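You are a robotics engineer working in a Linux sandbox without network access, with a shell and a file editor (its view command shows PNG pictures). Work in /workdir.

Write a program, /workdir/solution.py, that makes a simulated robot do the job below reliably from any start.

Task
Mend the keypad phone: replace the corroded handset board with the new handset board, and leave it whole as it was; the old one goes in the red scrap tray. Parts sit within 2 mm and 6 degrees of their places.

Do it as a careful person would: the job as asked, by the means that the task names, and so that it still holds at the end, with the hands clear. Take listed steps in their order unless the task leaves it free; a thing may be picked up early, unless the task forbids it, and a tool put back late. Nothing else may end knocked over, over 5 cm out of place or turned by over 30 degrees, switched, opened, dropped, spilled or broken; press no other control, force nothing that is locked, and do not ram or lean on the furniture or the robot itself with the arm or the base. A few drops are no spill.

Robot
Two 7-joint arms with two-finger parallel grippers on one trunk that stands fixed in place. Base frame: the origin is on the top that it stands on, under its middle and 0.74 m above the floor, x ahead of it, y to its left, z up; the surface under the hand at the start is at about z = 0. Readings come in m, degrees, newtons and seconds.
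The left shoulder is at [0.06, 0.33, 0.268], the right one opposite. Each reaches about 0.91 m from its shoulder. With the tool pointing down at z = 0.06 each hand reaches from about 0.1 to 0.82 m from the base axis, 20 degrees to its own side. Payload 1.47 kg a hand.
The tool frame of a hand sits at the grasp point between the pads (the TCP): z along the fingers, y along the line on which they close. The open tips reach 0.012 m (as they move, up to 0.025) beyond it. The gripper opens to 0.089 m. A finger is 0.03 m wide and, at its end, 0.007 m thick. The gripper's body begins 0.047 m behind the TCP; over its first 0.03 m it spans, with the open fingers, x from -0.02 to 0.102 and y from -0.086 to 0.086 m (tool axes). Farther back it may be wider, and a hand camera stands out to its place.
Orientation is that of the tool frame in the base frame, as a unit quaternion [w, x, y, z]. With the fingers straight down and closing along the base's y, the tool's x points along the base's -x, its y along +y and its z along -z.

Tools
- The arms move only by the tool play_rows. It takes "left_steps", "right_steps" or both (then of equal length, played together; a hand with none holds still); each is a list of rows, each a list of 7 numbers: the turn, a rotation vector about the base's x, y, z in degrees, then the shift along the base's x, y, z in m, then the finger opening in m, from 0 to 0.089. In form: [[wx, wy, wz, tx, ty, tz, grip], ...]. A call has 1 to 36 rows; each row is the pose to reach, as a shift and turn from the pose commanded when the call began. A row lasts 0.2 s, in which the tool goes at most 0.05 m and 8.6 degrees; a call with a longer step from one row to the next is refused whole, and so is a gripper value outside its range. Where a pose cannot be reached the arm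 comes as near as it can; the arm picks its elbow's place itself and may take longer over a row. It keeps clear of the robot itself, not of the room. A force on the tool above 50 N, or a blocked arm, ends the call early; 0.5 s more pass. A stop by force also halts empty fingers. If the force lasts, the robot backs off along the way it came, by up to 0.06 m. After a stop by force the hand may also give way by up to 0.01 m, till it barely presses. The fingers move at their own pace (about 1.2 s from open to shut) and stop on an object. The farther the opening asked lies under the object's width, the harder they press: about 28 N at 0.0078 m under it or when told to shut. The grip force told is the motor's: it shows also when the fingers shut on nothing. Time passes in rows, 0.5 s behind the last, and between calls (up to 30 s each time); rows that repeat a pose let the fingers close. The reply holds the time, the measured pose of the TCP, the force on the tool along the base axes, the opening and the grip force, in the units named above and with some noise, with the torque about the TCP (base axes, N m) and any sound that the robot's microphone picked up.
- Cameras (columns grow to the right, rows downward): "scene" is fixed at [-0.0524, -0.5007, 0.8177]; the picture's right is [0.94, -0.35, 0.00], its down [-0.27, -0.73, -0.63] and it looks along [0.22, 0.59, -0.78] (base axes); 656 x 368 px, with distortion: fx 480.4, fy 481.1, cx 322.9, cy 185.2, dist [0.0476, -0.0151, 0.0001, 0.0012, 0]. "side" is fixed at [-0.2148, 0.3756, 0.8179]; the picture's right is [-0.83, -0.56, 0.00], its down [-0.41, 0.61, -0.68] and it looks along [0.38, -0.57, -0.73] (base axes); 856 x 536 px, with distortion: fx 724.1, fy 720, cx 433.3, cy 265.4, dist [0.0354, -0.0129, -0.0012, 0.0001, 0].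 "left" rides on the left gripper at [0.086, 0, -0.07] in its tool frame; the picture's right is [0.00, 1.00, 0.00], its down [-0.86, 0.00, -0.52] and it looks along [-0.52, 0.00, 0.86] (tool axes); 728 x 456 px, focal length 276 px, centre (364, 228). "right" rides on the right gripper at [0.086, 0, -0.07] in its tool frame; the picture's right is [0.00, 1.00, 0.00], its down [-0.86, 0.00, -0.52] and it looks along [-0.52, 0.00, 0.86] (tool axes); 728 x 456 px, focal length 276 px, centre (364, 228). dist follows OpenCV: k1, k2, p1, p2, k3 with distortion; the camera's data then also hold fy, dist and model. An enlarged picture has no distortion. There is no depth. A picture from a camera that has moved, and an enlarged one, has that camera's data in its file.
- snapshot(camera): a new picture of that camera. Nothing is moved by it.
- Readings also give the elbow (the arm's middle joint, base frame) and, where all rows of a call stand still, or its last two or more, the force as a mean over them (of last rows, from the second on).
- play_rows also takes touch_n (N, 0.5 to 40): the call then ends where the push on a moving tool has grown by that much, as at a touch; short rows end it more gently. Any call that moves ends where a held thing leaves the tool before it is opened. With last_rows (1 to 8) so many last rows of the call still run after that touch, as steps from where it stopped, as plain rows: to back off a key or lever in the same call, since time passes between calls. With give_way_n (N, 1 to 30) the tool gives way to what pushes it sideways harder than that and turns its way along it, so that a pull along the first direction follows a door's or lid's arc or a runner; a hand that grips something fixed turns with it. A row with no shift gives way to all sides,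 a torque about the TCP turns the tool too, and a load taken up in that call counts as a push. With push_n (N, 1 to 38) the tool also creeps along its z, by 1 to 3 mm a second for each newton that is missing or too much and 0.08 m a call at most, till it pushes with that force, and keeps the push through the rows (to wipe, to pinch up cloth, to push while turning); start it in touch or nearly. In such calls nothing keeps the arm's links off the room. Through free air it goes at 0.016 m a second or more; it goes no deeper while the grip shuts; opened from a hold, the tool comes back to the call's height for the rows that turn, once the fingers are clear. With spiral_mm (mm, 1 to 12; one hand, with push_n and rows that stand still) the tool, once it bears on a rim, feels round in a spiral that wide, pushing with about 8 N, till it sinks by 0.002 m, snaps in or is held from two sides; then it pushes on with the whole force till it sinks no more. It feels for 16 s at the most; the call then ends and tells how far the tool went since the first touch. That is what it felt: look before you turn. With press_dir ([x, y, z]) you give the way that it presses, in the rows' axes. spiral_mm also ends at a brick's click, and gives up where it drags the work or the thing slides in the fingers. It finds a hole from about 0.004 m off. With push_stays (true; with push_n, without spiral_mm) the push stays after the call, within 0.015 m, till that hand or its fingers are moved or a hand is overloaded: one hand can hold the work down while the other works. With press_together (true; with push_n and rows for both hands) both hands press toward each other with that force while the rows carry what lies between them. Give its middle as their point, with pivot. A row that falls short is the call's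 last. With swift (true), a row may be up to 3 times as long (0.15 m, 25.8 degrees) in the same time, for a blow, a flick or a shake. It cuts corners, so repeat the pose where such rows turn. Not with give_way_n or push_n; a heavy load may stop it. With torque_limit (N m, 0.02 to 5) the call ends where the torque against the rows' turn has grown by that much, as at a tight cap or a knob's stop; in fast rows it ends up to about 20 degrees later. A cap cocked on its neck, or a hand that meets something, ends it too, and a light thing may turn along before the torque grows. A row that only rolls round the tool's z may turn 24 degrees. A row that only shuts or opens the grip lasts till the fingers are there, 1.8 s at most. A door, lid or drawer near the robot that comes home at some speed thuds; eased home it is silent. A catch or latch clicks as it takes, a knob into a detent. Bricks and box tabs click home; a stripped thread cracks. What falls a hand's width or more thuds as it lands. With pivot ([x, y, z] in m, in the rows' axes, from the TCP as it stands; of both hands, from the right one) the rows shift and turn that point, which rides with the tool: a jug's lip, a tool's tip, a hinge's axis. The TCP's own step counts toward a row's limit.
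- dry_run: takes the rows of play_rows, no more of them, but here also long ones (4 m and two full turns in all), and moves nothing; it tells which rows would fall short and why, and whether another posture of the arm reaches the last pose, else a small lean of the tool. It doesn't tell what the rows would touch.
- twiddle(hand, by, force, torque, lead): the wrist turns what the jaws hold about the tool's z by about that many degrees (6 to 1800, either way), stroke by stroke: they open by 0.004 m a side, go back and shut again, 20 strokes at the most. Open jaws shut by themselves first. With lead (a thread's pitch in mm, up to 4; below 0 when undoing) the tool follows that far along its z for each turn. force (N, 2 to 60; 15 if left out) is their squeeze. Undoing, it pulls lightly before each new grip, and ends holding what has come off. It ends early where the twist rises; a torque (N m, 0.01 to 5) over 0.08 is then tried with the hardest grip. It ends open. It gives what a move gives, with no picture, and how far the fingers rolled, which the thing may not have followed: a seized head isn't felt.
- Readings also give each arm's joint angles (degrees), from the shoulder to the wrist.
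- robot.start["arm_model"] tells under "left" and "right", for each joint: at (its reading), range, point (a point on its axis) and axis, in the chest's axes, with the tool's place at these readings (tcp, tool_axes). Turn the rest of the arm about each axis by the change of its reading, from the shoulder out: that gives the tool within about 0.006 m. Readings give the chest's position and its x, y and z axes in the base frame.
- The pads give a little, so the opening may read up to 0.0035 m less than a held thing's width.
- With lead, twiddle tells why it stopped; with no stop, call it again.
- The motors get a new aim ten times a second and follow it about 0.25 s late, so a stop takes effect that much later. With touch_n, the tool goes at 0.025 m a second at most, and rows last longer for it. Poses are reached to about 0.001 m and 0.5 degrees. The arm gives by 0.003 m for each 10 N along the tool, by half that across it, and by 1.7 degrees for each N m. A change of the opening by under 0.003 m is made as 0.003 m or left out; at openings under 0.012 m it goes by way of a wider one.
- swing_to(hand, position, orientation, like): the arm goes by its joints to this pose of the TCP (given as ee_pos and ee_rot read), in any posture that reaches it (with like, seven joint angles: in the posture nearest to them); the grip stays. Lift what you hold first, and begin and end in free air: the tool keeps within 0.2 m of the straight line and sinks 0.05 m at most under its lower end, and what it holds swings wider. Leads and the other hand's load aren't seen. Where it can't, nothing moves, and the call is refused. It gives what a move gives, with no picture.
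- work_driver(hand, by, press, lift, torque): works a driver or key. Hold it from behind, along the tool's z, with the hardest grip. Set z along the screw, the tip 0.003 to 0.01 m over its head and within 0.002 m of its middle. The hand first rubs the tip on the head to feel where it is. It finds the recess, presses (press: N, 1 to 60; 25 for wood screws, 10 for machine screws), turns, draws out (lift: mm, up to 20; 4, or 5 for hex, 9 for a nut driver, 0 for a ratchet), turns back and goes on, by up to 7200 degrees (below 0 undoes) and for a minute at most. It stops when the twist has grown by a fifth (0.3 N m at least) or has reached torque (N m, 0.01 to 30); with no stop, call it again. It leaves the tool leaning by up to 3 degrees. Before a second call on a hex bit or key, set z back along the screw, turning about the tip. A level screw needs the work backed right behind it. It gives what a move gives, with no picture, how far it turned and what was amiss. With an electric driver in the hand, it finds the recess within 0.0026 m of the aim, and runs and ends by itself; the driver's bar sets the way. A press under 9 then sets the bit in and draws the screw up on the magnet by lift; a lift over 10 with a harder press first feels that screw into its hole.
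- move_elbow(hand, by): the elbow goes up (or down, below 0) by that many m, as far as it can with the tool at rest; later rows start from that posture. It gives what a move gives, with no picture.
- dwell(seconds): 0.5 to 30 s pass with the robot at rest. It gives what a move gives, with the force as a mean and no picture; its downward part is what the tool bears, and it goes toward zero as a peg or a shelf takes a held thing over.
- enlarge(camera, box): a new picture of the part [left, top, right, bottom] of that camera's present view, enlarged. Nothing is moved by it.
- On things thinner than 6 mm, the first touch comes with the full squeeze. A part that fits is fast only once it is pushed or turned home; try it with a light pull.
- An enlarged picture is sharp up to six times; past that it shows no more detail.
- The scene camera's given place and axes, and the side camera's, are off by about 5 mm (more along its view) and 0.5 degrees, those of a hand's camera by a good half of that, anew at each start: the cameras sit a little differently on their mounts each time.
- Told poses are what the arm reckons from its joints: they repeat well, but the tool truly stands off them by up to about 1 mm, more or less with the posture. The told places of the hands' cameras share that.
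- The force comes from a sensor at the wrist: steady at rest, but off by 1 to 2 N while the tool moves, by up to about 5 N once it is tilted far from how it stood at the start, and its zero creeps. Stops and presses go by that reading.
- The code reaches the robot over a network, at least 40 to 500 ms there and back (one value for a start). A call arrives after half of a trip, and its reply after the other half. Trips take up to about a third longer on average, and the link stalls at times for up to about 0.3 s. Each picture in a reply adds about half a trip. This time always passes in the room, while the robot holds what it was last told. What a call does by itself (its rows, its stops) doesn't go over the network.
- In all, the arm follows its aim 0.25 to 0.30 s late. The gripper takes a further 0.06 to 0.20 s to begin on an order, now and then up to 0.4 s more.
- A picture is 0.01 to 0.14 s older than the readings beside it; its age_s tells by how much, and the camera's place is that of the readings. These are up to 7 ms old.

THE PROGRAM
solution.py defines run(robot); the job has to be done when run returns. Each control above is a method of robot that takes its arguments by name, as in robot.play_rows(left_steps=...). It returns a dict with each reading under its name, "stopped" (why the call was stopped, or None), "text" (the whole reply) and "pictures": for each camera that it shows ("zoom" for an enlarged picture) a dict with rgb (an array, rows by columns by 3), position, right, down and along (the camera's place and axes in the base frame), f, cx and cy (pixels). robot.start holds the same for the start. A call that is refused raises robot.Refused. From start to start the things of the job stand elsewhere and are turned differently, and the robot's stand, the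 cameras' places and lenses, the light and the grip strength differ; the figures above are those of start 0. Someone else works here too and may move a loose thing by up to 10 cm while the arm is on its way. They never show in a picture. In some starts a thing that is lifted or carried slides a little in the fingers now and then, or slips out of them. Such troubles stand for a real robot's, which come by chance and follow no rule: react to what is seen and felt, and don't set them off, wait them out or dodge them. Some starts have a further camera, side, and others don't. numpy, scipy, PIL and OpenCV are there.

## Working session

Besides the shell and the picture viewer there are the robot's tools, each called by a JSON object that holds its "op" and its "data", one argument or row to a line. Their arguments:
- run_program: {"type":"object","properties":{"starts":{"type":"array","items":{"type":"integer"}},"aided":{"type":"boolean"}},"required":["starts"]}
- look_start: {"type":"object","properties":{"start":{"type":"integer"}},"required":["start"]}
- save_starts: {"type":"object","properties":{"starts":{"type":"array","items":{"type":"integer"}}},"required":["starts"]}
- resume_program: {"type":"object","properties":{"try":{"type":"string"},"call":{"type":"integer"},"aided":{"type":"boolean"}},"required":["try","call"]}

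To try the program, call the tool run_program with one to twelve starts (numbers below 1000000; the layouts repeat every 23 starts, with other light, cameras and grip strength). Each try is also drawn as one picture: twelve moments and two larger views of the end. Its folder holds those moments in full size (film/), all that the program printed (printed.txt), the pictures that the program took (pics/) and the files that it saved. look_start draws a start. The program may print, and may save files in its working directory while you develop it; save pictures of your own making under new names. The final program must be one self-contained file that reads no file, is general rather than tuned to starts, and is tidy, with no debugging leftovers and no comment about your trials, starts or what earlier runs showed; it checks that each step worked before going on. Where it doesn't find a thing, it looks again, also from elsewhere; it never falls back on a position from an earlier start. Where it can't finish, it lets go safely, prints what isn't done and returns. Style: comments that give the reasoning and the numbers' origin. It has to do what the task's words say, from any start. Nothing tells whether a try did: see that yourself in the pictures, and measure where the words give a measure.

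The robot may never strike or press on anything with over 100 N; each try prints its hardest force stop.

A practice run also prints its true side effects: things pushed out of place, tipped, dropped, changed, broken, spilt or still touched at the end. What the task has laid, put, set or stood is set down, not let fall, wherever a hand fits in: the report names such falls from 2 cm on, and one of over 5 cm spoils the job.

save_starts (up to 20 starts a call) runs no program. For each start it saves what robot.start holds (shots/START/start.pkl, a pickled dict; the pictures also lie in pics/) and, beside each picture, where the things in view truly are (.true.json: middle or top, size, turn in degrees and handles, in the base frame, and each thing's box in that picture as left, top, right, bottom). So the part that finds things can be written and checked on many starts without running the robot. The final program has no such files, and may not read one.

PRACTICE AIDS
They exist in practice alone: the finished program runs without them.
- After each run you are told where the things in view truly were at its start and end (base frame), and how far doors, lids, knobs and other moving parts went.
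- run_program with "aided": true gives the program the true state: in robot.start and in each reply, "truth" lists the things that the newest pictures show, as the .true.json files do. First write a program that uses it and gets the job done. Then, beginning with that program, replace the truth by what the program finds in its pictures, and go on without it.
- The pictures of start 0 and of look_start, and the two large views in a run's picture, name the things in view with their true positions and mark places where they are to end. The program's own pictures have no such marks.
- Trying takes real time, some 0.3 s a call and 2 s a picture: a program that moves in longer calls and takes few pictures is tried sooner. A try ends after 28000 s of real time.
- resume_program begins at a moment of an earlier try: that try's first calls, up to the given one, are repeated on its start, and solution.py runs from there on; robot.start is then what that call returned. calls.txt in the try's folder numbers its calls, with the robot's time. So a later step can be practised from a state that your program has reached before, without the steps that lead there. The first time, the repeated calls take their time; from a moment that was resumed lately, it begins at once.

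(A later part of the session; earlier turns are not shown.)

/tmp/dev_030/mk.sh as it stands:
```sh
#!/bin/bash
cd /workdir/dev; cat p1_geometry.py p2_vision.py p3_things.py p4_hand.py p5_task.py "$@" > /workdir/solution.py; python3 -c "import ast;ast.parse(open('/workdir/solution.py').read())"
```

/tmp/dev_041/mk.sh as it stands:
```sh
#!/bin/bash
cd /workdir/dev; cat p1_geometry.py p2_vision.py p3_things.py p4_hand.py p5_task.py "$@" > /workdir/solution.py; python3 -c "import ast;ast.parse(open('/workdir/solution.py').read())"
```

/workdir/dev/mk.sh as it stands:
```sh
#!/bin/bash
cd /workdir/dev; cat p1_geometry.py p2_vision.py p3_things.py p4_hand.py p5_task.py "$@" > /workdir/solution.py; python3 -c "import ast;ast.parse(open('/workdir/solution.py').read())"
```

```bash
cd /workdir; cat dev/p4_hand.py
```

```text
# ---------------------------------------------------------------------------------- a hand

# The camera in the tool's frame and the gripper's widest points, from the robot's data.
MOUNT = pose(86.2, 0, -70.3, pitch=-31.13) @ pose(yaw=90)
BODY = [(102, 0, -47), (0, 86, -47), (0, -86, -47)]

ACROSS = [66, -20, 0, 145, 0, 55, 66]  # joint angles of either arm reaching across, elbow up
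MIDDLE = pose(245, 0, 0)               # of the mat that both hands reach, where a search begins

TRAVEL = 66     # TCP height at which fingers and load clear the keys, the highest thing at 34
SURVEY = 190    # TCP height from which one picture covers most of the mat
OVERHEAD = 350  # TCP height that clears the leaflet (265 mm), also where a swing sags
NARROW = 16     # opening at which the fingers' links stand upright, so a push does not spread them
FITS = 0.65     # share of a thing's probes that have to agree; look-alikes stay below it


def clear(tool):
    """A pose of the tool, raised if need be to the height for travelling."""
    return raised(tool, max(0, TRAVEL - tool[2, 3]))


class Hand:
    """One arm with its gripper and camera."""

    def __init__(self, robot, side, places):
        self.robot, self.side = robot, side
        self.places = places  # where each thing was last seen or let go; both hands share it
        self.outward = 1 if side == "left" else -1
        self.inward = -70 * self.outward  # the tool's heading in the middle of the wrist's range
        self.read(robot.start)
        self.opening = self.spread = 89  # as asked now, and as it was before the last grip
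        self.lens = robot.start["pictures"][side]
        self.mount, self.mount_error, self.calibrated = MOUNT, np.eye(4), False
        self.held = self.hold = None  # the part in the jaws and its pose in the tool's frame

    # ---- moving

    def read(self, reply):
        """Keep this hand's readings from a reply."""
        w, x, y, z = reply[f"{self.side}_ee_rot"]
        self.tool = pose(*np.multiply(reply[f"{self.side}_ee_pos"], 1000))
        self.tool[:3, :3] = Rotation.from_quat([x, y, z, w]).as_matrix()
        self.width = 1000 * reply[f"{self.side}_grip_width"]
        self.squeeze = reply[f"{self.side}_finger_force"]
        self.joints = reply[f"{self.side}_joint angles"]
        self.told = reply["text"]

    def play(self, poses, touch=None):
        """Pass through poses, a row each. Tells whether a touch ended it.

        Rows count from the last reading, so an error in one call never adds to the next.
        """
        rows = [[*turn_between(self.tool, p), *shift_between(self.tool, p) / 1000,
                 self.opening / 1000] for p in poses]
        options = {"touch_n": touch} if touch else {}
        reply = self.robot.play_rows(**{f"{self.side}_steps": np.array(rows).tolist()}, **options)
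        self.read(reply)
        if self.held and not self.holds():
            raise Mishap(f"the {self.held.name} slipped out of the fingers")
        if reply["stopped"] and not touch:
            raise Mishap(f"the {self.side} hand was stopped: {reply['stopped']}")
        return bool(reply["stopped"])

    def move(self, *targets, stride=30.0, touch=None):
        """Go through poses in straight lines, resting a row at each so as to cut no corner.

        A row goes `stride` and 7 degrees at most (8.6 are allowed), and a call has 36 rows.
        """
        poses = [self.tool]
        for target in targets:
            start = poses[-1]
            shift, turn = shift_between(start, target), turn_between(start, target)
            count = int(max(norm(shift) / stride, norm(turn) / 7)) + 1
            poses += [moved(start, shift * k, turn * k) for k in np.arange(1, count + 1) / count]
            poses.append(target)
        for first in range(1, len(poses), 36):
            if self.play(poses[first:first + 36], touch):
                return True
            if not touch and norm(shift_between(self.tool, poses[first:first + 36][-1])) > 8:
                raise Mishap(f"the {self.side} hand cannot reach there")
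        return False

    def creep(self, *targets):
        """Move slowly among the things on the mat; 5 N is clear of the sensor's error."""
        if self.move(*targets, stride=4, touch=5):
            raise Mishap(f"something is in the {self.side} hand's way")

    def travel(self, target):
        """Go to a pose over the top of all things on the mat, and warily down among them."""
        if abs(self.joints[4]) > 70:  # a steep lean has flipped the wrist, which locks the arm
            with suppress(self.robot.Refused):
                self.park()  # a long swing gives it room to turn back
            self.enter()
        if norm(shift_between(self.tool, target)[:2]) > 3 or target[2, 3] > TRAVEL - 1:
            way = [clear(self.tool), clear(target)]
            # The wrist turns by 170 degrees to either side of its inward heading, not round.
            inward = pose(*way[0][:3, 3], yaw=self.inward) @ DOWN
            if np.ptp([heading(inv(inward) @ tool) for tool in way]) > 170:
                way.insert(1, inward)
            self.move(*way, stride=25 if self.held else 35)
        if target[2, 3] < TRAVEL - 1:
            self.creep(target)

    def settle(self, target):
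        """Come to within 0.35 mm and 0.3 degrees of a pose.

        The arm ignores steps under a millimetre and ends each longer one about half a
        millimetre off, so it hops aside and comes back until its reading is right. It makes
        up for half of the error only, since the other half is chance.
        """
        for n in range(10):
            shift, turn = shift_between(self.tool, target), turn_between(self.tool, target)
            if np.abs(shift[:2]).max() < 0.35 and abs(turn[2]) < 0.3 and abs(shift[2]) < 1:
                return
            aside = moved(target, (6 * np.cos(2.4 * n), 6 * np.sin(2.4 * n), 1.5), (0, 0, 2))
            self.creep(aside, moved(self.tool, shift / 2, turn / 2))

    def lower(self, target):
        """Go down toward a pose till a touch; short rows keep the overshoot under a newton."""
        return self.move(target, stride=0.6, touch=1.5)

    def set_jaws(self, opening):
        """Open or shut the fingers, and wait till they are there."""
        self.opening = opening
        self.play([self.tool] * 3)

    def holds(self):
        return self.squeeze > 5 and self.width > 3  # jaws shut on nothing squeeze, too

    def swing(self, target):
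        """Rise, and go by the joints to a pose up there, in the posture for reaching across."""
        self.move(raised(self.tool, max(0, OVERHEAD - self.tool[2, 3])), stride=40)
        x, y, z, w = Rotation.from_matrix(target[:3, :3]).as_quat().tolist()
        self.read(self.robot.swing_to(hand=self.side, position=(target[:3, 3] / 1000).tolist(),
                                      orientation=[w, x, y, z], like=ACROSS))
        if norm(shift_between(self.tool, target)) > 8:
            raise Stuck(f"the {self.side} arm was stopped on its way")

    def park(self):
        """Go out to the arm's own side, where the other arm has the whole mat."""
        self.swing(pose(330, 520 * self.outward, OVERHEAD, yaw=90 * self.outward) @ DOWN)

    def enter(self):
        """Come in over the middle of the mat."""
        self.swing(pose(230, 0, OVERHEAD) @ DOWN)

    # ---- looking

    def view(self, points=None):
        """A picture enlarged round points in space, or else the camera's whole view."""
        size = np.array(self.lens["rgb"].shape[1::-1])
        middle, share = size / 2, 1
        if points is not None:
            local = carry(inv(self.tool @ self.mount @ self.mount_error), points)
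            pixels = self.lens["f"] * local[:, :2] / np.maximum(local[:, 2:], 1)
            share = np.clip((np.ptp(pixels, axis=0) / size).max(), 1 / 6, 1)  # sharp to six times
            middle = (pixels.min(0) + pixels.max(0)) / 2 + (self.lens["cx"], self.lens["cy"])
        corner = np.clip(middle - share * size / 2, 0, (1 - share) * size)
        box = np.rint([*corner, *corner + share * size]).astype(int).tolist()
        view = View(self.robot.enlarge(camera=self.side, box=box)["pictures"]["zoom"],
                    self.mount_error)
        self.tool = view.told @ inv(self.mount)
        return view

    def vantages(self, near):
        """Poses for a wide look round a place, clear of the arms' feet and the leaflet."""
        for x, y in ((-10, 0), (-80, -110), (-80, 110), (50, -110), (50, 110)):
            yield pose(np.clip(near[0, 3] + x, 150, 280), np.clip(near[1, 3] + y, -210, 210),
                       SURVEY) @ DOWN

    def overlook(self, vantage):
        """Go to a pose for looking, with the fingers together so that they hide little."""
        self.opening = NARROW
        self.travel(vantage)

    def calibrate(self):
        """Find how the camera really sits on its mount, from where it sees the fingers."""
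        self.opening = 50  # all of both fingers' outline shows
        for vantage in self.vantages(MIDDLE):
            self.travel(vantage)
            self.set_jaws(self.opening)
            probes, tool = finger_edges(self.width), self.tool
            view = self.view(bounds(probes, tool, 8))
            # The mount is off by up to about 6 mm, but by only 0.3 degrees.
            seen, quality = max((view.fit(probes, tool @ pose(z=z), 3.4, lean=0.3, swing=0.3)
                                 for z in (-4, 0, 4)), key=itemgetter(1))
            if quality > 0.85:
                self.mount = inv(tool) @ view.told
                self.mount_error = inv(view.told) @ tool @ inv(seen) @ view.told
                self.calibrated = True
                return
        raise Stuck(f"the {self.side} camera does not show its fingers clearly")

    def look(self, thing, guess, span=10, swing=15, expected=True):
        """The thing's pose, if it shows near a guess from where the hand is now.

        Fingers and glare may hide half of it, so less will do just where it is expected.
        """
        probes = thing.probes.copy()
        if thing is self.held and thing.soft and self.width < thing.grip.width:
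            probes["at"][:, 1] *= self.width / thing.grip.width  # else it would seem farther off
        view = self.view(bounds(probes, guess, span + 3))
        fits = []
        fit = partial(view.fit, probes, grain=thing.grain, lean=thing.lean)
        for frame in thing.attitudes(guess):
            fits += map(fit, [frame, *view.candidates(probes, frame, span, swing, thing.grain, 3)])
            seen, quality = max(fits, key=itemgetter(1))
            if quality > FITS + 0.1:
                break
            fits.append(fit(seen))
        if thing.face is not None and view.share(probes, seen, thing.face) < 0.5:
            return None
        expected = expected and misfit(thing, seen, guess)[0] < 2.5 and tilt(inv(guess) @ seen) < 5
        return seen if quality >= (0.4 if expected else FITS) else None

    def inspect(self, thing, guess):
        """Go over a thing and measure it from there."""
        for _ in range(2):
            if isinstance(thing, Part):
                self.opening = thing.grip.width + thing.grip.play
                self.travel(clear(level(guess) @ thing.grip.tool(thing.height + 8)))
            else:
                self.overlook(next(self.vantages(guess)))
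            seen = self.look(thing, guess)
            if seen is None or norm(shift_between(guess, seen)) < 5:
                break
            guess = seen
        return seen

    def sightings(self, thing):
        """Likely poses of a thing: its last place, then what shows in wide views round it."""
        if thing in self.places:
            yield self.places[thing]
        grain = max(thing.grain, 1.4)  # a pixel of the wide view is about 1.2 mm
        for vantage in self.vantages(self.places.get(thing, MIDDLE)):
            self.overlook(vantage)
            view = self.view()
            # Things lie on the mat or a rest (2 to 14 mm high) or on the phone (26 mm).
            starts = [start for height in (7, 22) for start in view.candidates(
                thing.probes, pose(*vantage[:2, 3], height), 220, 180, grain, 6)]
            fits = [view.fit(thing.probes, start, grain) for start in starts]
            for guess, quality in sorted(fits, key=itemgetter(1), reverse=True)[:4]:
                if quality > 0.4:
                    self.overlook(next(self.vantages(guess)))
                    seen = self.look(thing, guess, span=25, swing=180, expected=False)
                    if seen is not None:
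                        yield facing(seen, self.inward * 2 / 3) if thing.alike_ends else seen

    def find(self, thing):
        """A thing's pose as it is now. The hand ends over it."""
        for guess in self.sightings(thing):
            seen = self.inspect(thing, guess)
            if seen is not None:
                self.places[thing] = seen if isinstance(thing, Part) else level(seen)
                return self.places[thing]
        raise Stuck(f"the {thing.name} is nowhere to be seen")

    def black_spots(self, near, span, shortest=11):
        """What may be the overturned capsule, within `span` of a place."""
        frame = pose(*near[:2, 3], 10)
        corners = carry(frame, list(product((-span, span), (-span, span), [0])))
        return self.view(corners).black_spots(frame, span, shortest)

    def overturned_at(self, guess):
        """Where the capsule shows a black side, if it does so near a guess.

        It is seen from straight above, so that its unknown height does not matter. Standing
        on end, it is short from there.
        """
        self.overlook(pose(*guess[:2, 3], 110, self.inward) @ DOWN @ pose(-MOUNT[0, 3]))
        return next(iter(self.black_spots(guess, 25, shortest=4.5)), None)

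    def find_overturned(self, near):
        """Where the capsule lies overturned, or None if no vantage shows it."""
        for vantage in self.vantages(near):
            self.overlook(vantage)
            for guess in self.black_spots(near, 110):  # short of the vice's black knob
                spot = self.overturned_at(guess)
                if spot is not None:
                    return spot
        return None

    # ---- handling

    def measure_hold(self):
        """See where the held part sits in the fingers now, as it may slide. Tells if it shows."""
        guess = self.tool @ self.hold
        seen = self.look(self.held, guess, swing=35)
        if seen is None or norm(shift_between(guess, seen)) > PAD:  # that would be off the pads
            return False
        self.hold = inv(self.tool) @ seen
        return True

    def clasp(self, part, place, grip):
        """Bring the fingers down on both sides of a part and shut them."""
        over, target = (place @ grip.tool(height) for height in (part.height + 3, grip.depth))
        self.opening = self.spread = grip.width + grip.play
        self.travel(over)
        self.settle(over)
        touched = self.lower(target)
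        if touched and grip.depth + place[:3, 2] @ shift_between(target, self.tool) > grip.limit:
            raise Mishap(f"the fingers do not get down round the {part.name}")
        seen = self.look(part, place)
        if seen is None or misfit(part, seen, place)[0] > 2:
            raise Mishap(f"the {part.name} does not show between the fingers")
        self.squeeze_on(part, grip)

    def squeeze_on(self, part, grip):
        """Shut the jaws, and tell by their opening that they have the part."""
        widths = np.array([grip.width, part.grip.width, part.length])  # a part may turn square
        self.set_jaws(max(widths.min() - 8, 0))  # 8 mm under its width gives the full grip
        if not self.holds() or np.abs(self.width - widths).min() > 3:
            raise Mishap(f"the jaws shut to {self.width:.1f} mm, not on the {part.name}")

    def pick(self, part, grips):
        """Take a part that has just been found by the first grip that holds, and lift it clear."""
        found = place = self.places[part]
        for grip in grips:
            if misfit(part, place, level(place))[1] < 1.5:  # so little that the jaws right it
                place = level(place)
            tool = place @ grip.tool(0)
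            if carry(tool, BODY)[:, 2].min() < 30 or tilt(tool @ DOWN) > 45:
                continue  # the gripper could strike the phone, or the wrist flip
            try:
                self.clasp(part, place, grip)
                break
            except Mishap as mishap:
                print(f"Trying another grip: {mishap}.")
                self.release()
                place = self.inspect(part, place)
                if place is None or not lies_at(part, place, found, 3, 3):
                    raise Mishap(f"the {part.name} has moved") from mishap
        else:
            raise Stuck(f"no grip takes the {part.name}")
        self.held, self.hold = part, inv(self.tool) @ place
        if self.move(raised(self.tool, 6), stride=1, touch=20):
            raise Mishap(f"the {part.name} does not come free")
        lifted = clear(self.tool)
        self.move(lifted, clear(level(lifted @ self.hold) @ inv(self.hold)), stride=10)
        self.measure_hold()

    def shunt(self, part, goal):
        """Lift a part that has just been found barely over its fence, and set it down close by."""
        place = level(self.places[part])
        self.clasp(part, place, part.grip)
        self.held, self.hold = part, inv(self.tool) @ place
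        self.creep(raised(self.tool, 4), raised(goal, 4) @ inv(self.hold))
        self.lower(raised(self.tool, -7))
        self.release()

    def bring_over(self, goal):
        """Carry the held part to over a place, and see whether it has slid on the way."""
        self.travel(clear(goal @ inv(self.hold)))
        self.measure_hold()

    def touch_down(self, goal):
        """Lower the held part onto whatever surface lies at a place, by feel."""
        self.travel(raised(goal, 12) @ inv(self.hold))
        if not self.lower(raised(self.tool, -20)):
            raise Mishap(f"there is nothing under the {self.held.name} to put it on")

    def seat(self, goal):
        """Bring the held part over its seat, line it up and lower it in."""
        part, over = self.held, raised(goal, self.held.hover)
        self.bring_over(goal)
        for _ in range(4):
            self.travel(over @ inv(self.hold))
            self.settle(over @ inv(self.hold))
            if not self.measure_hold() or misfit(part, self.tool @ self.hold, over)[0] > 0.7:
                continue
            self.lower(raised(goal, -2) @ inv(self.hold))
            if lies_at(part, self.tool @ self.hold, goal, *part.slack):
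                return
            self.move(raised(self.tool, part.hover), stride=2)
            self.measure_hold()
        raise Mishap(f"the {part.name} does not go into its seat")

    def roll(self, spot, grip, stand):
        """Take the capsule at whatever height it lies, and tip it over on a stand."""
        high, low = (pose(*spot[:2, 3], z, heading(spot)) @ grip.tool(0) for z in (36, grip.depth))
        self.opening = self.spread = grip.width + grip.play
        self.travel(high)
        if not self.lower(low):
            raise Mishap(f"the fingers do not get down round the {CAPSULE.name}")
        self.squeeze_on(CAPSULE, grip)
        self.held, self.hold = CAPSULE, inv(grip.tool(0)) @ pose(yaw=grip.turn)
        self.travel(clear(stand @ inv(self.hold)))
        # A block of 6 by 4 mm topples from 56 degrees on.
        self.touch_down(stand @ pose(pitch=-66 - grip.pitch))
        self.release()
        self.places[CAPSULE] = stand

    def release(self):
        """Open just enough to free the part, and rise."""
        if self.held:
            self.places[self.held], self.held = self.tool @ self.hold, None
        self.set_jaws(self.spread)
        self.move(raised(self.tool, 8), clear(raised(self.tool, 8)), stride=4)

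    def let_go(self):
        """After a mishap: set down what is still held, open and rise."""
        if self.held and self.holds():
            with suppress(Mishap):
                self.lower(raised(self.tool, 20 - self.tool[2, 3]))
        self.release()

    def press(self, spot, force):
        """Push with the fingertips on a spot. Tells whether something was heard to snap."""
        self.opening = NARROW
        self.travel(raised(spot, 4) @ DOWN @ pose(z=-tip_reach(self.opening)))
        if not self.lower(raised(self.tool, -7)):
            raise Mishap("there is nothing there to press on")
        give = 0.7 * force  # arm and vice give by about 0.5 mm a newton
        self.move(raised(self.tool, -give), stride=give / 30, touch=force)
        snapped = "heard" in self.told
        self.play([raised(self.tool, share * (give + 5)) for share in (0.3, 0.6, 1, 1)])
        return snapped
```

```bash
cd /workdir; dev/mk.sh; wc -l solution.py; awk 'length>100' solution.py | wc -l; grep -n -i -E "trial|debug|truth|aided|open\(|imwrite|pickle|\bstart [0-9]|earlier run" solution.py; python3 -m pyflakes solution.py 2>&1 | head; tail -5 solution.py; cp solution.py /tmp/final_046.py; md5sum solution.py
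```

```text
1050 solution.py
0
python3.13: No module named pyflakes
        print(f"Stopped: {trouble}. Not done: {'; '.join(step[0] for step in steps)}.")
    if repair.hand:
        with suppress(Stuck, Mishap, robot.Refused):
            repair.hand.let_go()
            repair.hand.park()
c6fa1968d62878920614d50c887a2591  solution.py
```

{"op": "run_program", "data": {
  "starts": [67,68,69,70,71,72,73,74,75,76,77,78],
  "aided": false
}}

```text
start 67: the program ran to its end; ended at 536 s after 303 calls; force stops 0; side effects: none; picture: runs/046_start67/film.png
truly, at the start (base frame, m): new handset board middle [0.047, -0.147, 0.015], turned -92.0 degrees; keypad middle [0.163, 0.0, 0.031], turned -90.0 degrees; small display middle [0.211, 0.0, 0.029], turned -90.0 degrees; front cover middle [0.19, 0.0, 0.029], turned -90.0 degrees; scrap top [0.25, -0.231, 0.006], turned -124.0 degrees; leaflet middle [0.472, 0.074, 0.133], turned -95.0 degrees; red scrap tray middle [0.25, -0.231, 0.015], turned -124.0 degrees; washer middle [0.247, -0.447, 0.015], turned -90.0 degrees; cream cover rest middle [0.185, 0.185, 0.008], turned -90.0 degrees; washer middle [0.247, -0.492, 0.015], turned -90.0 degrees; clamp jaw middle [0.18, -0.451, 0.015], turned -90.0 degrees
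truly, at the end (base frame, m): new handset board middle [0.19, 0.0, 0.027], turned -90.0 degrees; keypad middle [0.163, 0.001, 0.031], turned -90.0 degrees; small display middle [0.212, 0.0, 0.029], turned -90.0 degrees; receiver capsule middle [0.24, 0.0, 0.029], turned -90.0 degrees; front cover middle [0.19, 0.0, 0.029], turned -90.0 degrees; corroded handset board middle [0.25, -0.232, 0.007], turned 146.0 degrees; scrap top [0.25, -0.231, 0.006], turned -124.0 degrees; washer middle [0.247, -0.492, 0.015], turned -90.0 degrees; thumb nut middle [0.247, -0.56, 0.014], turned -90.0 degrees; washer middle [0.247, -0.447, 0.015], turned -90.0 degrees; cleaned circuit board middle [0.185, -0.545, 0.015], turned -90.0 degrees; leaflet middle [0.469, -0.74, 0.133], turned -90.0 degrees; clamp jaw middle [0.18, -0.451, 0.015], turned -90.0 degrees; grey clamp rest middle [0.185, -0.515, 0.008], turned -90.0 degrees; mended orange phone middle [0.15, 0.465, 0.008], turned -90.0 degrees; brown return box inner wall middle [0.15, 0.577, 0.002], turned to -0.0 degrees (shut 90.0, open 0.0)
truly, parts that move: brown return box inner wall turns from 90 (shut) to 0 (open) degrees: -0 at the start, -0 to -0 on the way, -0 at the end; brown return box wall top turns from 90 (shut) to 0 (open) degrees: -0 at the start, -0 to -0 on the way, -0 at the end; brown return box front wall turns from 90 (shut) to 0 (open) degrees: -0 at the start, -0 to -0 on the way, -0 at the end; brown return box left front ear turns from 90 (shut) to 0 (open) degrees: -0 at the start, -0 to -0 on the way, -0 at the end

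start 68: the program ran to its end; ended at 540 s after 301 calls; force stops 0; side effects: none; picture: runs/046_start68/film.png
truly, at the start (base frame, m): new handset board middle [0.079, -0.123, 0.015], turned -93.0 degrees; keypad middle [0.163, 0.0, 0.031], turned -90.0 degrees; small display middle [0.211, 0.0, 0.029], turned -90.0 degrees; front cover middle [0.19, 0.0, 0.029], turned -90.0 degrees; scrap top [0.27, -0.142, 0.006], turned -78.0 degrees; leaflet middle [0.493, 0.037, 0.133], turned -101.0 degrees; red scrap tray middle [0.27, -0.142, 0.015], turned -78.0 degrees; cream cover rest middle [0.185, 0.185, 0.008], turned -90.0 degrees; washer middle [0.247, -0.447, 0.015], turned -90.0 degrees; purple board rest middle [0.077, -0.16, 0.008], turned -93.0 degrees; clamp jaw middle [0.18, -0.451, 0.015], turned -90.0 degrees
truly, at the end (base frame, m): new handset board middle [0.19, 0.0, 0.027], turned -90.0 degrees; keypad middle [0.164, 0.0, 0.031], turned -90.0 degrees; small display middle [0.212, 0.0, 0.029], turned -90.0 degrees; receiver capsule middle [0.24, 0.0, 0.029], turned -91.0 degrees; front cover middle [0.19, 0.0, 0.029], turned -90.0 degrees; corroded handset board middle [0.269, -0.142, 0.007], turned -168.0 degrees; scrap top [0.27, -0.142, 0.006], turned -78.0 degrees; washer middle [0.247, -0.492, 0.015], turned -90.0 degrees; thumb nut middle [0.247, -0.56, 0.014], turned -90.0 degrees; washer middle [0.247, -0.447, 0.015], turned -90.0 degrees; cleaned circuit board middle [0.185, -0.545, 0.015], turned -90.0 degrees; brown return box right front ear middle [0.271, 0.631, 0.002], turned to -0.0 degrees (shut 90.0, open 0.0); leaflet middle [0.469, -0.74, 0.133], turned -90.0 degrees; clamp jaw middle [0.18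, -0.451, 0.015], turned -90.0 degrees; grey clamp rest middle [0.185, -0.515, 0.008], turned -90.0 degrees; mended orange phone middle [0.15, 0.465, 0.008], turned -90.0 degrees
truly, parts that move: brown return box right front ear turns from 90 (shut) to 0 (open) degrees: -0 at the start, -0 to -0 on the way, -0 at the end; brown return box inner wall turns from 90 (shut) to 0 (open) degrees: -0 at the start, -0 to -0 on the way, -0 at the end; brown return box wall top turns from 90 (shut) to 0 (open) degrees: -0 at the start, -0 to -0 on the way, -0 at the end; brown return box front wall turns from 90 (shut) to 0 (open) degrees: -0 at the start, -0 to -0 on the way, -0 at the end; brown return box right side turns from 90 (shut) to 0 (open) degrees: 0 at the start, 0 to 0 on the way, 0 at the end

start 69: the program ran to its end; ended at 685 s after 318 calls; force stops 0; side effects: none; picture: runs/046_start69/film.png
truly, at the start (base frame, m): new handset board middle [0.108, -0.139, 0.015], turned -98.0 degrees; keypad middle [0.163, 0.0, 0.031], turned -90.0 degrees; small display middle [0.211, 0.0, 0.029], turned -90.0 degrees; front cover middle [0.19, 0.0, 0.029], turned -90.0 degrees; scrap top [0.27, -0.207, 0.006], turned -84.0 degrees; leaflet middle [0.486, 0.122, 0.133], turned -89.0 degrees; red scrap tray middle [0.27, -0.207, 0.015], turned -84.0 degrees; washer middle [0.247, -0.492, 0.015], turned -90.0 degrees; cream cover rest middle [0.185, 0.185, 0.008], turned -90.0 degrees; clamp jaw middle [0.18, -0.451, 0.015], turned -90.0 degrees; thumb nut middle [0.247, -0.56, 0.014], turned -90.0 degrees; grey clamp rest middle [0.185, -0.515, 0.008], turned -90.0 degrees; cleaned circuit board middle [0.185, -0.545, 0.015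], turned -90.0 degrees; leaflet middle [0.469, -0.74, 0.133], turned -90.0 degrees; clamp jaw middle [0.12, -0.451, 0.015], turned -90.0 degrees
truly, at the end (base frame, m): new handset board middle [0.19, 0.0, 0.027], turned -90.0 degrees; keypad middle [0.163, 0.0, 0.031], turned -90.0 degrees; small display middle [0.212, 0.0, 0.029], turned -90.0 degrees; receiver capsule middle [0.239, 0.0, 0.029], turned -91.0 degrees; front cover middle [0.19, 0.0, 0.029], turned -90.0 degrees; corroded handset board middle [0.27, -0.208, 0.007], turned -174.0 degrees; scrap top [0.27, -0.207, 0.006], turned -84.0 degrees; washer middle [0.247, -0.492, 0.015], turned -90.0 degrees; thumb nut middle [0.247, -0.56, 0.014], turned -90.0 degrees; washer middle [0.247, -0.447, 0.015], turned -90.0 degrees; cleaned circuit board middle [0.185, -0.545, 0.015], turned -90.0 degrees; leaflet middle [0.469, -0.74, 0.133], turned -90.0 degrees; brown return box right front ear middle [0.271, 0.631, 0.002], turned to -0.0 degrees (shut 90.0, open 0.0); clamp jaw middle [0.18, -0.451, 0.015], turned -90.0 degrees; grey clamp rest middle [0.185, -0.515, 0.008], turned -90.0 degrees; mended orange phone middle [0.15, 0.465, 0.008], turned -90.0 degrees
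truly, parts that move: brown return box right front ear turns from 90 (shut) to 0 (open) degrees: -0 at the start, -0 to -0 on the way, -0 at the end; brown return box inner wall turns from 90 (shut) to 0 (open) degrees: -0 at the start, -0 to -0 on the way, -0 at the end; brown return box wall top turns from 90 (shut) to 0 (open) degrees: -0 at the start, -0 to -0 on the way, -0 at the end; brown return box front wall turns from 90 (shut) to 0 (open) degrees: -0 at the start, -0 to -0 on the way, -0 at the end; brown return box right side turns from 90 (shut) to 0 (open) degrees: 0 at the start, 0 to 0 on the way, 0 at the end; brown return box left front ear turns from 90 (shut) to 0 (open) degrees: -0 at the start, -0 to -0 on the way, -0 at the end

start 70: the program ran to its end; ended at 259 s after 138 calls; force stops 0; side effects: none; picture: runs/046_start70/film.png
truly, at the start (base frame, m): new handset board middle [0.102, -0.14, 0.015], turned -89.0 degrees; keypad middle [0.163, 0.0, 0.031], turned -90.0 degrees; small display middle [0.211, 0.0, 0.029], turned -90.0 degrees; front cover middle [0.19, 0.0, 0.029], turned -90.0 degrees; scrap top [0.267, -0.162, 0.006], turned -110.0 degrees; leaflet middle [0.475, -0.034, 0.133], turned -97.0 degrees; red scrap tray middle [0.267, -0.162, 0.015], turned -110.0 degrees; cream cover rest middle [0.185, 0.185, 0.008], turned -90.0 degrees; washer middle [0.247, -0.447, 0.015], turned -90.0 degrees; washer middle [0.247, -0.492, 0.015], turned -90.0 degrees; clamp jaw middle [0.18, -0.451, 0.015], turned -90.0 degrees
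truly, at the end (base frame, m): new handset board middle [0.102, -0.14, 0.015], turned -89.0 degrees; keypad middle [0.161, 0.18, 0.01], turned -90.0 degrees; small display middle [0.249, 0.182, 0.009], turned -90.0 degrees; receiver capsule middle [0.206, 0.185, 0.009], turned -90.0 degrees; front cover middle [0.217, 0.239, 0.01], turned -90.0 degrees; corroded handset board middle [0.19, 0.0, 0.027], turned -90.0 degrees; scrap top [0.267, -0.162, 0.006], turned -110.0 degrees; washer middle [0.247, -0.492, 0.015], turned -90.0 degrees; thumb nut middle [0.247, -0.56, 0.014], turned -90.0 degrees; washer middle [0.247, -0.447, 0.015], turned -90.0 degrees; cleaned circuit board middle [0.185, -0.545, 0.015], turned -90.0 degrees; brown return box right front ear middle [0.271, 0.631, 0.002], turned to -0.0 degrees (shut 90.0, open 0.0); leaflet middle [0.469, -0.74, 0.133], turned -90.0 degrees; clamp jaw middle [0.18, -0.451, 0.015], turned -90.0 degrees; grey clamp rest middle [0.185, -0.515, 0.008], turned -90.0 degrees; mended orange phone middle [0.15, 0.465, 0.008], turned -90.0 degrees
truly, parts that move: brown return box right front ear turns from 90 (shut) to 0 (open) degrees: -0 at the start, -0 to -0 on the way, -0 at the end; brown return box inner wall turns from 90 (shut) to 0 (open) degrees: -0 at the start, -0 to -0 on the way, -0 at the end; brown return box wall top turns from 90 (shut) to 0 (open) degrees: -0 at the start, -0 to -0 on the way, -0 at the end; brown return box front wall turns from 90 (shut) to 0 (open) degrees: -0 at the start, -0 to -0 on the way, -0 at the end; brown return box right side turns from 90 (shut) to 0 (open) degrees: 0 at the start, 0 to 0 on the way, 0 at the end
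Stopped: the left camera does not show its fingers clearly. Not done: scrap the corroded board; fit the new board; put back the receiver capsule; put back the display; put back the keypad; click the front cover on.

start 71: the program ran to its end; ended at 591 s after 310 calls; force stops 0; side effects: none; picture: runs/046_start71/film.png
truly, at the start (base frame, m): new handset board middle [0.055, -0.126, 0.015], turned -69.0 degrees; keypad middle [0.163, 0.0, 0.031], turned -90.0 degrees; small display middle [0.211, 0.0, 0.029], turned -90.0 degrees; front cover middle [0.19, 0.0, 0.029], turned -90.0 degrees; scrap top [0.273, -0.203, 0.006], turned -111.0 degrees; leaflet middle [0.501, -0.071, 0.133], turned -93.0 degrees; red scrap tray middle [0.273, -0.203, 0.015], turned -111.0 degrees; cream cover rest middle [0.185, 0.185, 0.008], turned -90.0 degrees; clamp jaw middle [0.18, -0.451, 0.015], turned -90.0 degrees
truly, at the end (base frame, m): new handset board middle [0.19, 0.0, 0.027], turned -90.0 degrees; keypad middle [0.163, 0.0, 0.031], turned -90.0 degrees; small display middle [0.212, 0.0, 0.029], turned -90.0 degrees; receiver capsule middle [0.239, 0.0, 0.029], turned -91.0 degrees; front cover middle [0.19, 0.0, 0.029], turned -90.0 degrees; corroded handset board middle [0.273, -0.204, 0.007], turned 158.0 degrees; scrap top [0.274, -0.203, 0.006], turned -111.0 degrees; washer middle [0.247, -0.492, 0.015], turned -90.0 degrees; thumb nut middle [0.247, -0.56, 0.014], turned -90.0 degrees; washer middle [0.247, -0.447, 0.015], turned -90.0 degrees; cleaned circuit board middle [0.185, -0.545, 0.015], turned -90.0 degrees; brown return box right front ear middle [0.271, 0.631, 0.002], turned to -0.0 degrees (shut 90.0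, open 0.0); leaflet middle [0.469, -0.74, 0.133], turned -90.0 degrees; clamp jaw middle [0.18, -0.451, 0.015], turned -90.0 degrees; grey clamp rest middle [0.185, -0.515, 0.008], turned -90.0 degrees; mended orange phone middle [0.15, 0.465, 0.008], turned -90.0 degrees
truly, parts that move: brown return box right front ear turns from 90 (shut) to 0 (open) degrees: -0 at the start, -0 to -0 on the way, -0 at the end; brown return box inner wall turns from 90 (shut) to 0 (open) degrees: -0 at the start, -0 to -0 on the way, -0 at the end; brown return box wall top turns from 90 (shut) to 0 (open) degrees: -0 at the start, -0 to -0 on the way, -0 at the end; brown return box front wall turns from 90 (shut) to 0 (open) degrees: -0 at the start, -0 to -0 on the way, -0 at the end; brown return box right side turns from 90 (shut) to 0 (open) degrees: 0 at the start, 0 to 0 on the way, 0 at the end

start 72: the program ran to its end; ended at 598 s after 343 calls; force stops 0; side effects: none; picture: runs/046_start72/film.png
truly, at the start (base frame, m): new handset board middle [0.095, -0.132, 0.015], turned -100.0 degrees; keypad middle [0.163, 0.0, 0.031], turned -90.0 degrees; small display middle [0.211, 0.0, 0.029], turned -90.0 degrees; front cover middle [0.19, 0.0, 0.029], turned -90.0 degrees; scrap top [0.258, -0.142, 0.006], turned -64.0 degrees; leaflet middle [0.486, 0.099, 0.133], turned -88.0 degrees; cream cover rest middle [0.185, 0.185, 0.008], turned -90.0 degrees; red scrap tray middle [0.258, -0.142, 0.015], turned -64.0 degrees; washer middle [0.247, -0.447, 0.015], turned -90.0 degrees; clamp jaw middle [0.18, -0.451, 0.015], turned -90.0 degrees
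truly, at the end (base frame, m): new handset board middle [0.19, 0.0, 0.027], turned -90.0 degrees; keypad middle [0.163, 0.0, 0.031], turned -90.0 degrees; small display middle [0.212, 0.0, 0.029], turned -90.0 degrees; receiver capsule middle [0.239, 0.0, 0.029], turned -90.0 degrees; front cover middle [0.19, 0.0, 0.029], turned -90.0 degrees; corroded handset board middle [0.258, -0.143, 0.007], turned -154.0 degrees; scrap top [0.258, -0.142, 0.006], turned -64.0 degrees; washer middle [0.247, -0.492, 0.015], turned -90.0 degrees; thumb nut middle [0.247, -0.56, 0.014], turned -90.0 degrees; washer middle [0.247, -0.447, 0.015], turned -90.0 degrees; cleaned circuit board middle [0.185, -0.545, 0.015], turned -90.0 degrees; brown return box right front ear middle [0.271, 0.631, 0.002], turned to -0.0 degrees (shut 90.0, open 0.0); leaflet middle [0.469, -0.74, 0.133], turned -90.0 degrees; clamp jaw middle [0.18, -0.451, 0.015], turned -90.0 degrees; grey clamp rest middle [0.185, -0.515, 0.008], turned -90.0 degrees; mended orange phone middle [0.15, 0.465, 0.008], turned -90.0 degrees
truly, parts that move: brown return box right front ear turns from 90 (shut) to 0 (open) degrees: -0 at the start, -0 to -0 on the way, -0 at the end; brown return box inner wall turns from 90 (shut) to 0 (open) degrees: -0 at the start, -0 to -0 on the way, -0 at the end; brown return box wall top turns from 90 (shut) to 0 (open) degrees: -0 at the start, -0 to -0 on the way, -0 at the end; brown return box front wall turns from 90 (shut) to 0 (open) degrees: -0 at the start, -0 to -0 on the way, -0 at the end; brown return box right side turns from 90 (shut) to 0 (open) degrees: 0 at the start, 0 to 0 on the way, 0 at the end
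Trying again: the keypad slipped out of the fingers.

start 73: the program ran to its end; ended at 668 s after 319 calls; force stops 0; side effects: none; picture: runs/046_start73/film.png
truly, at the start (base frame, m): new handset board middle [0.114, -0.145, 0.015], turned -90.0 degrees; keypad middle [0.163, 0.0, 0.031], turned -90.0 degrees; small display middle [0.211, 0.0, 0.029], turned -90.0 degrees; front cover middle [0.19, 0.0, 0.029], turned -90.0 degrees; scrap top [0.261, -0.216, 0.006], turned -89.0 degrees; leaflet middle [0.501, 0.066, 0.133], turned -82.0 degrees; red scrap tray middle [0.261, -0.216, 0.015], turned -89.0 degrees; clamp jaw middle [0.18, -0.451, 0.015], turned -90.0 degrees; thumb nut middle [0.247, -0.56, 0.014], turned -90.0 degrees; cream cover rest middle [0.185, 0.185, 0.008], turned -90.0 degrees; grey clamp rest middle [0.185, -0.515, 0.008], turned -90.0 degrees; cleaned circuit board middle [0.185, -0.545, 0.015], turned -90.0 degrees; clamp jaw middle [0.12, -0.451, 0.015], turned -90.0 degrees; purple board rest middle [0.114, -0.183, 0.008], turned -90.0 degrees
truly, at the end (base frame, m): new handset board middle [0.19, 0.0, 0.027], turned -90.0 degrees; keypad middle [0.163, 0.0, 0.031], turned -90.0 degrees; small display middle [0.212, 0.0, 0.029], turned -90.0 degrees; receiver capsule middle [0.24, 0.0, 0.029], turned -90.0 degrees; front cover middle [0.19, 0.0, 0.029], turned -90.0 degrees; corroded handset board middle [0.26, -0.217, 0.007], turned -179.0 degrees; scrap top [0.261, -0.216, 0.006], turned -89.0 degrees; washer middle [0.247, -0.492, 0.015], turned -90.0 degrees; thumb nut middle [0.247, -0.56, 0.014], turned -90.0 degrees; washer middle [0.247, -0.447, 0.015], turned -90.0 degrees;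 cleaned circuit board middle [0.185, -0.545, 0.015], turned -90.0 degrees; leaflet middle [0.469, -0.74, 0.133], turned -90.0 degrees; clamp jaw middle [0.18, -0.451, 0.015], turned -90.0 degrees; grey clamp rest middle [0.185, -0.515, 0.008], turned -90.0 degrees; mended orange phone middle [0.15, 0.465, 0.008], turned -90.0 degrees; copper heat sink middle [0.12, -0.555, 0.012], turned -90.0 degrees

start 74: the program ran to its end; ended at 682 s after 381 calls; force stops 0; side effects: none; picture: runs/046_start74/film.png
truly, at the start (base frame, m): new handset board middle [0.066, -0.115, 0.015], turned -103.0 degrees; keypad middle [0.163, 0.0, 0.031], turned -90.0 degrees; small display middle [0.211, 0.0, 0.029], turned -90.0 degrees; front cover middle [0.19, 0.0, 0.029], turned -90.0 degrees; scrap top [0.216, -0.211, 0.006], turned -102.0 degrees; leaflet middle [0.478, 0.097, 0.133], turned -88.0 degrees; cream cover rest middle [0.185, 0.185, 0.008], turned -90.0 degrees; red scrap tray middle [0.216, -0.211, 0.015], turned -102.0 degrees; thumb nut middle [0.247, -0.56, 0.014], turned -90.0 degrees; clamp jaw middle [0.18, -0.451, 0.015], turned -90.0 degrees; leaflet middle [0.469, -0.74, 0.133], turned -90.0 degrees
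truly, at the end (base frame, m): new handset board middle [0.19, 0.0, 0.027], turned -90.0 degrees; keypad middle [0.163, 0.001, 0.031], turned -90.0 degrees; small display middle [0.212, 0.0, 0.029], turned -90.0 degrees; receiver capsule middle [0.239, 0.0, 0.029], turned -90.0 degrees; front cover middle [0.19, 0.0, 0.029], turned -90.0 degrees; corroded handset board middle [0.216, -0.211, 0.007], turned 168.0 degrees; scrap top [0.216, -0.211, 0.006], turned -102.0 degrees; washer middle [0.247, -0.492, 0.015], turned -90.0 degrees; thumb nut middle [0.247, -0.56, 0.014], turned -90.0 degrees; washer middle [0.247, -0.447, 0.015], turned -90.0 degrees; cleaned circuit board middle [0.185, -0.545, 0.015], turned -90.0 degrees; leaflet middle [0.469, -0.74, 0.133], turned -90.0 degrees; clamp jaw middle [0.18, -0.451, 0.015], turned -90.0 degrees; grey clamp rest middle [0.185, -0.515, 0.008], turned -90.0 degrees; mended orange phone middle [0.15, 0.465, 0.008], turned -90.0 degrees; brown return box inner wall middle [0.15, 0.577, 0.002], turned to -0.0 degrees (shut 90.0, open 0.0)
truly, parts that move: brown return box inner wall turns from 90 (shut) to 0 (open) degrees: -0 at the start, -0 to -0 on the way, -0 at the end; brown return box wall top turns from 90 (shut) to 0 (open) degrees: -0 at the start, -0 to -0 on the way, -0 at the end; brown return box front wall turns from 90 (shut) to 0 (open) degrees: -0 at the start, -0 to -0 on the way, -0 at the end; brown return box right side turns from 90 (shut) to 0 (open) degrees: 0 at the start, 0 to 0 on the way, 0 at the end; brown return box left front ear turns from 90 (shut) to 0 (open) degrees: -0 at the start, -0 to -0 on the way, -0 at the end
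Trying again: the receiver capsule does not go into its seat.

start 75: the program ran to its end; ended at 580 s after 309 calls; force stops 0; side effects: none; picture: runs/046_start75/film.png
truly, at the start (base frame, m): new handset board middle [0.099, -0.148, 0.015], turned -85.0 degrees; keypad middle [0.163, 0.0, 0.031], turned -90.0 degrees; small display middle [0.211, 0.0, 0.029], turned -90.0 degrees; front cover middle [0.19, 0.0, 0.029], turned -90.0 degrees; scrap top [0.3, -0.17, 0.006], turned -111.0 degrees; leaflet middle [0.496, -0.033, 0.133], turned -91.0 degrees; red scrap tray middle [0.3, -0.17, 0.015], turned -111.0 degrees; cream cover rest middle [0.185, 0.185, 0.008], turned -90.0 degrees; washer middle [0.247, -0.447, 0.015], turned -90.0 degrees; washer middle [0.247, -0.492, 0.015], turned -90.0 degrees; clamp jaw middle [0.18, -0.451, 0.015], turned -90.0 degrees; purple board rest middle [0.102, -0.186, 0.008], turned -85.0 degrees
truly, at the end (base frame, m): new handset board middle [0.19, 0.0, 0.027], turned -90.0 degrees; keypad middle [0.163, 0.0, 0.031], turned -90.0 degrees; small display middle [0.212, 0.0, 0.029], turned -90.0 degrees; receiver capsule middle [0.239, 0.0, 0.029], turned -90.0 degrees; front cover middle [0.19, 0.0, 0.029], turned -90.0 degrees; corroded handset board middle [0.3, -0.17, 0.007], turned 159.0 degrees; scrap top [0.3, -0.17, 0.006], turned -111.0 degrees; washer middle [0.247, -0.492, 0.015], turned -90.0 degrees; thumb nut middle [0.247, -0.56, 0.014], turned -90.0 degrees; washer middle [0.247, -0.447, 0.015], turned -90.0 degrees; cleaned circuit board middle [0.185, -0.545, 0.015], turned -90.0 degrees; leaflet middle [0.469, -0.74, 0.133], turned -90.0 degrees; brown return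 box right front ear middle [0.271, 0.631, 0.002], turned to -0.0 degrees (shut 90.0, open 0.0); clamp jaw middle [0.18, -0.451, 0.015], turned -90.0 degrees; grey clamp rest middle [0.185, -0.515, 0.008], turned -90.0 degrees; mended orange phone middle [0.15, 0.465, 0.008], turned -90.0 degrees
truly, parts that move: brown return box right front ear turns from 90 (shut) to 0 (open) degrees: -0 at the start, -0 to -0 on the way, -0 at the end; brown return box inner wall turns from 90 (shut) to 0 (open) degrees: -0 at the start, -0 to -0 on the way, -0 at the end; brown return box wall top turns from 90 (shut) to 0 (open) degrees: -0 at the start, -0 to -0 on the way, -0 at the end; brown return box front wall turns from 90 (shut) to 0 (open) degrees: -0 at the start, -0 to -0 on the way, -0 at the end

start 76: the program ran to its end; ended at 599 s after 304 calls; force stops 0; side effects: none; picture: runs/046_start76/film.png
truly, at the start (base frame, m): new handset board middle [0.092, -0.113, 0.015], turned -100.0 degrees; keypad middle [0.163, 0.0, 0.031], turned -90.0 degrees; small display middle [0.211, 0.0, 0.029], turned -90.0 degrees; front cover middle [0.19, 0.0, 0.029], turned -90.0 degrees; leaflet middle [0.484, 0.052, 0.133], turned -96.0 degrees; red scrap tray middle [0.256, -0.219, 0.015], turned -93.0 degrees; cream cover rest middle [0.185, 0.185, 0.008], turned -90.0 degrees; clamp jaw middle [0.18, -0.451, 0.015], turned -90.0 degrees; purple board rest middle [0.085, -0.151, 0.008], turned -100.0 degrees; clamp jaw middle [0.12, -0.451, 0.015], turned -90.0 degrees; thumb nut middle [0.247, -0.56, 0.014], turned -90.0 degrees; grey clamp rest middle [0.185, -0.515, 0.008], turned -90.0 degrees
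truly, at the end (base frame, m): new handset board middle [0.19, 0.0, 0.027], turned -90.0 degrees; keypad middle [0.163, 0.0, 0.031], turned -90.0 degrees; small display middle [0.212, 0.0, 0.029], turned -90.0 degrees; receiver capsule middle [0.239, 0.0, 0.029], turned -90.0 degrees; front cover middle [0.19, 0.0, 0.029], turned -90.0 degrees; corroded handset board middle [0.256, -0.22, 0.007], turned 176.0 degrees; scrap top [0.256, -0.219, 0.006], turned -93.0 degrees; washer middle [0.247, -0.492, 0.015], turned -90.0 degrees; thumb nut middle [0.247, -0.56, 0.014], turned -90.0 degrees; washer middle [0.247, -0.447, 0.015], turned -90.0 degrees; cleaned circuit board middle [0.185, -0.545, 0.015], turned -90.0 degrees; leaflet middle [0.469, -0.74, 0.133], turned -90.0 degrees; brown return box right front ear middle [0.271, 0.631, 0.002], turned to -0.0 degrees (shut 90.0, open 0.0); clamp jaw middle [0.18, -0.451, 0.015], turned -90.0 degrees; grey clamp rest middle [0.185, -0.515, 0.008], turned -90.0 degrees; mended orange phone middle [0.15, 0.465, 0.008], turned -90.0 degrees
truly, parts that move: brown return box right front ear turns from 90 (shut) to 0 (open) degrees: -0 at the start, -0 to -0 on the way, -0 at the end; brown return box inner wall turns from 90 (shut) to 0 (open) degrees: -0 at the start, -0 to -0 on the way, -0 at the end; brown return box wall top turns from 90 (shut) to 0 (open) degrees: -0 at the start, -0 to -0 on the way, -0 at the end; brown return box front wall turns from 90 (shut) to 0 (open) degrees: -0 at the start, -0 to -0 on the way, -0 at the end; brown return box right side turns from 90 (shut) to 0 (open) degrees: 0 at the start, 0 to 0 on the way, 0 at the end; brown return box left front ear turns from 90 (shut) to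 0 (open) degrees: -0 at the start, -0 to -0 on the way, -0 at the end

start 77: the program ran to its end; ended at 559 s after 323 calls; force stops 0; side effects: none; picture: runs/046_start77/film.png
truly, at the start (base frame, m): new handset board middle [0.086, -0.101, 0.015], turned -89.0 degrees; keypad middle [0.163, 0.0, 0.031], turned -90.0 degrees; small display middle [0.211, 0.0, 0.029], turned -90.0 degrees; front cover middle [0.19, 0.0, 0.029], turned -90.0 degrees; scrap top [0.245, -0.216, 0.006], turned -83.0 degrees; leaflet middle [0.501, -0.09, 0.133], turned -91.0 degrees; red scrap tray middle [0.245, -0.216, 0.015], turned -83.0 degrees; cream cover rest middle [0.185, 0.185, 0.008], turned -90.0 degrees; clamp jaw middle [0.18, -0.451, 0.015], turned -90.0 degrees; grey clamp rest middle [0.185, -0.515, 0.008], turned -90.0 degrees; cleaned circuit board middle [0.185, -0.545, 0.015], turned -90.0 degrees
truly, at the end (base frame, m): new handset board middle [0.19, 0.0, 0.027], turned -90.0 degrees; keypad middle [0.163, 0.0, 0.031], turned -90.0 degrees; small display middle [0.212, 0.0, 0.029], turned -90.0 degrees; receiver capsule middle [0.24, 0.0, 0.029], turned -89.0 degrees; front cover middle [0.19, 0.0, 0.029], turned -90.0 degrees; corroded handset board middle [0.245, -0.217, 0.007], turned -173.0 degrees; scrap top [0.245, -0.216, 0.006], turned -83.0 degrees; washer middle [0.247, -0.492, 0.015], turned -90.0 degrees; thumb nut middle [0.247, -0.56, 0.014], turned -90.0 degrees; washer middle [0.247, -0.447, 0.015], turned -90.0 degrees; cleaned circuit board middle [0.185, -0.545, 0.015], turned -90.0 degrees; leaflet middle [0.469, -0.74, 0.133], turned -90.0 degrees; clamp jaw middle [0.18, -0.451, 0.015], turned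 -90.0 degrees; grey clamp rest middle [0.185, -0.515, 0.008], turned -90.0 degrees; mended orange phone middle [0.15, 0.465, 0.008], turned -90.0 degrees; copper heat sink middle [0.12, -0.555, 0.012], turned -90.0 degrees

start 78: the program ran to its end; ended at 591 s after 312 calls; force stops 0; side effects: none; picture: runs/046_start78/film.png
truly, at the start (base frame, m): new handset board middle [0.074, -0.14, 0.015], turned -101.0 degrees; keypad middle [0.163, 0.0, 0.031], turned -90.0 degrees; small display middle [0.211, 0.0, 0.029], turned -90.0 degrees; front cover middle [0.19, 0.0, 0.029], turned -90.0 degrees; scrap top [0.243, -0.193, 0.006], turned -89.0 degrees; leaflet middle [0.502, 0.047, 0.133], turned -96.0 degrees; red scrap tray middle [0.243, -0.193, 0.015], turned -89.0 degrees; cream cover rest middle [0.185, 0.185, 0.008], turned -90.0 degrees; washer middle [0.247, -0.447, 0.015], turned -90.0 degrees; purple board rest middle [0.067, -0.177, 0.008], turned -101.0 degrees
truly, at the end (base frame, m): new handset board middle [0.19, 0.0, 0.027], turned -90.0 degrees; keypad middle [0.163, 0.0, 0.031], turned -90.0 degrees; small display middle [0.212, -0.001, 0.029], turned -90.0 degrees; receiver capsule middle [0.239, 0.0, 0.029], turned -90.0 degrees; front cover middle [0.19, 0.0, 0.029], turned -90.0 degrees; corroded handset board middle [0.243, -0.195, 0.007], turned -179.0 degrees; scrap top [0.243, -0.194, 0.006], turned -89.0 degrees; washer middle [0.247, -0.492, 0.015], turned -90.0 degrees; thumb nut middle [0.247, -0.56, 0.014], turned -90.0 degrees; washer middle [0.247, -0.447, 0.015], turned -90.0 degrees; cleaned circuit board middle [0.185, -0.545, 0.015], turned -90.0 degrees; brown return box right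 front ear middle [0.271, 0.631, 0.002], turned to -0.0 degrees (shut 90.0, open 0.0); leaflet middle [0.469, -0.74, 0.133], turned -90.0 degrees; clamp jaw middle [0.18, -0.451, 0.015], turned -90.0 degrees; grey clamp rest middle [0.185, -0.515, 0.008], turned -90.0 degrees; mended orange phone middle [0.15, 0.465, 0.008], turned -90.0 degrees
truly, parts that move: brown return box right front ear turns from 90 (shut) to 0 (open) degrees: -0 at the start, -0 to -0 on the way, -0 at the end; brown return box inner wall turns from 90 (shut) to 0 (open) degrees: -0 at the start, -0 to -0 on the way, -0 at the end; brown return box front wall turns from 90 (shut) to 0 (open) degrees: -0 at the start, -0 to -0 on the way, -0 at the end; brown return box right side turns from 90 (shut) to 0 (open) degrees: 0 at the start, 0 to 0 on the way, 0 at the end; brown return box left front ear turns from 90 (shut) to 0 (open) degrees: -0 at the start, -0 to -0 on the way, -0 at the end
Trying another grip: the new board does not show between the fingers.
Trying another grip: the new board does not show between the fingers.
```

```bash
cd /workdir; ls runs/046_start70 runs/046_start70/pics | tail -40; tail -30 runs/046_start70/calls.txt | cut -c1-200
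```

```text
084_zoom.json
084_zoom.png
089_zoom.json
089_zoom.png
093_zoom.json
093_zoom.png
096_zoom.json
096_zoom.png
103_zoom.json
103_zoom.png
106_zoom.json
106_zoom.png
108_zoom.json
108_zoom.png
111_zoom.json
111_zoom.png
114_zoom.json
114_zoom.png
122_zoom.json
122_zoom.png
127_zoom.json
127_zoom.png
132_zoom.json
132_zoom.png
134_zoom.json
134_zoom.png
141_zoom.json
141_zoom.png
143_zoom.json
143_zoom.png
152_zoom.json
152_zoom.png
155_zoom.json
155_zoom.png
158_zoom.json
158_zoom.png
162_zoom.json
162_zoom.png
165_zoom.json
165_zoom.png
109 209.0 s play_rows
110 210.6 s play_rows
111 213.7 s play_rows
112 216.1 s play_rows
113 216.3 s enlarge
114 218.6 s play_rows
115 218.8 s enlarge
116 221.5 s play_rows
117 224.3 s swing_to
118 225.4 s play_rows
119 228.1 s swing_to
120 231.8 s play_rows
121 233.2 s play_rows
122 233.3 s enlarge
123 235.7 s play_rows
124 237.0 s play_rows
125 237.2 s enlarge
126 240.1 s play_rows
127 241.5 s play_rows
128 241.7 s enlarge
129 244.8 s play_rows
130 246.1 s play_rows
131 246.3 s enlarge
132 249.3 s play_rows
133 250.7 s play_rows
134 250.9 s enlarge
135 253.0 s play_rows
136 254.9 s play_rows
137 256.7 s play_rows
138 258.4 s swing_to
```

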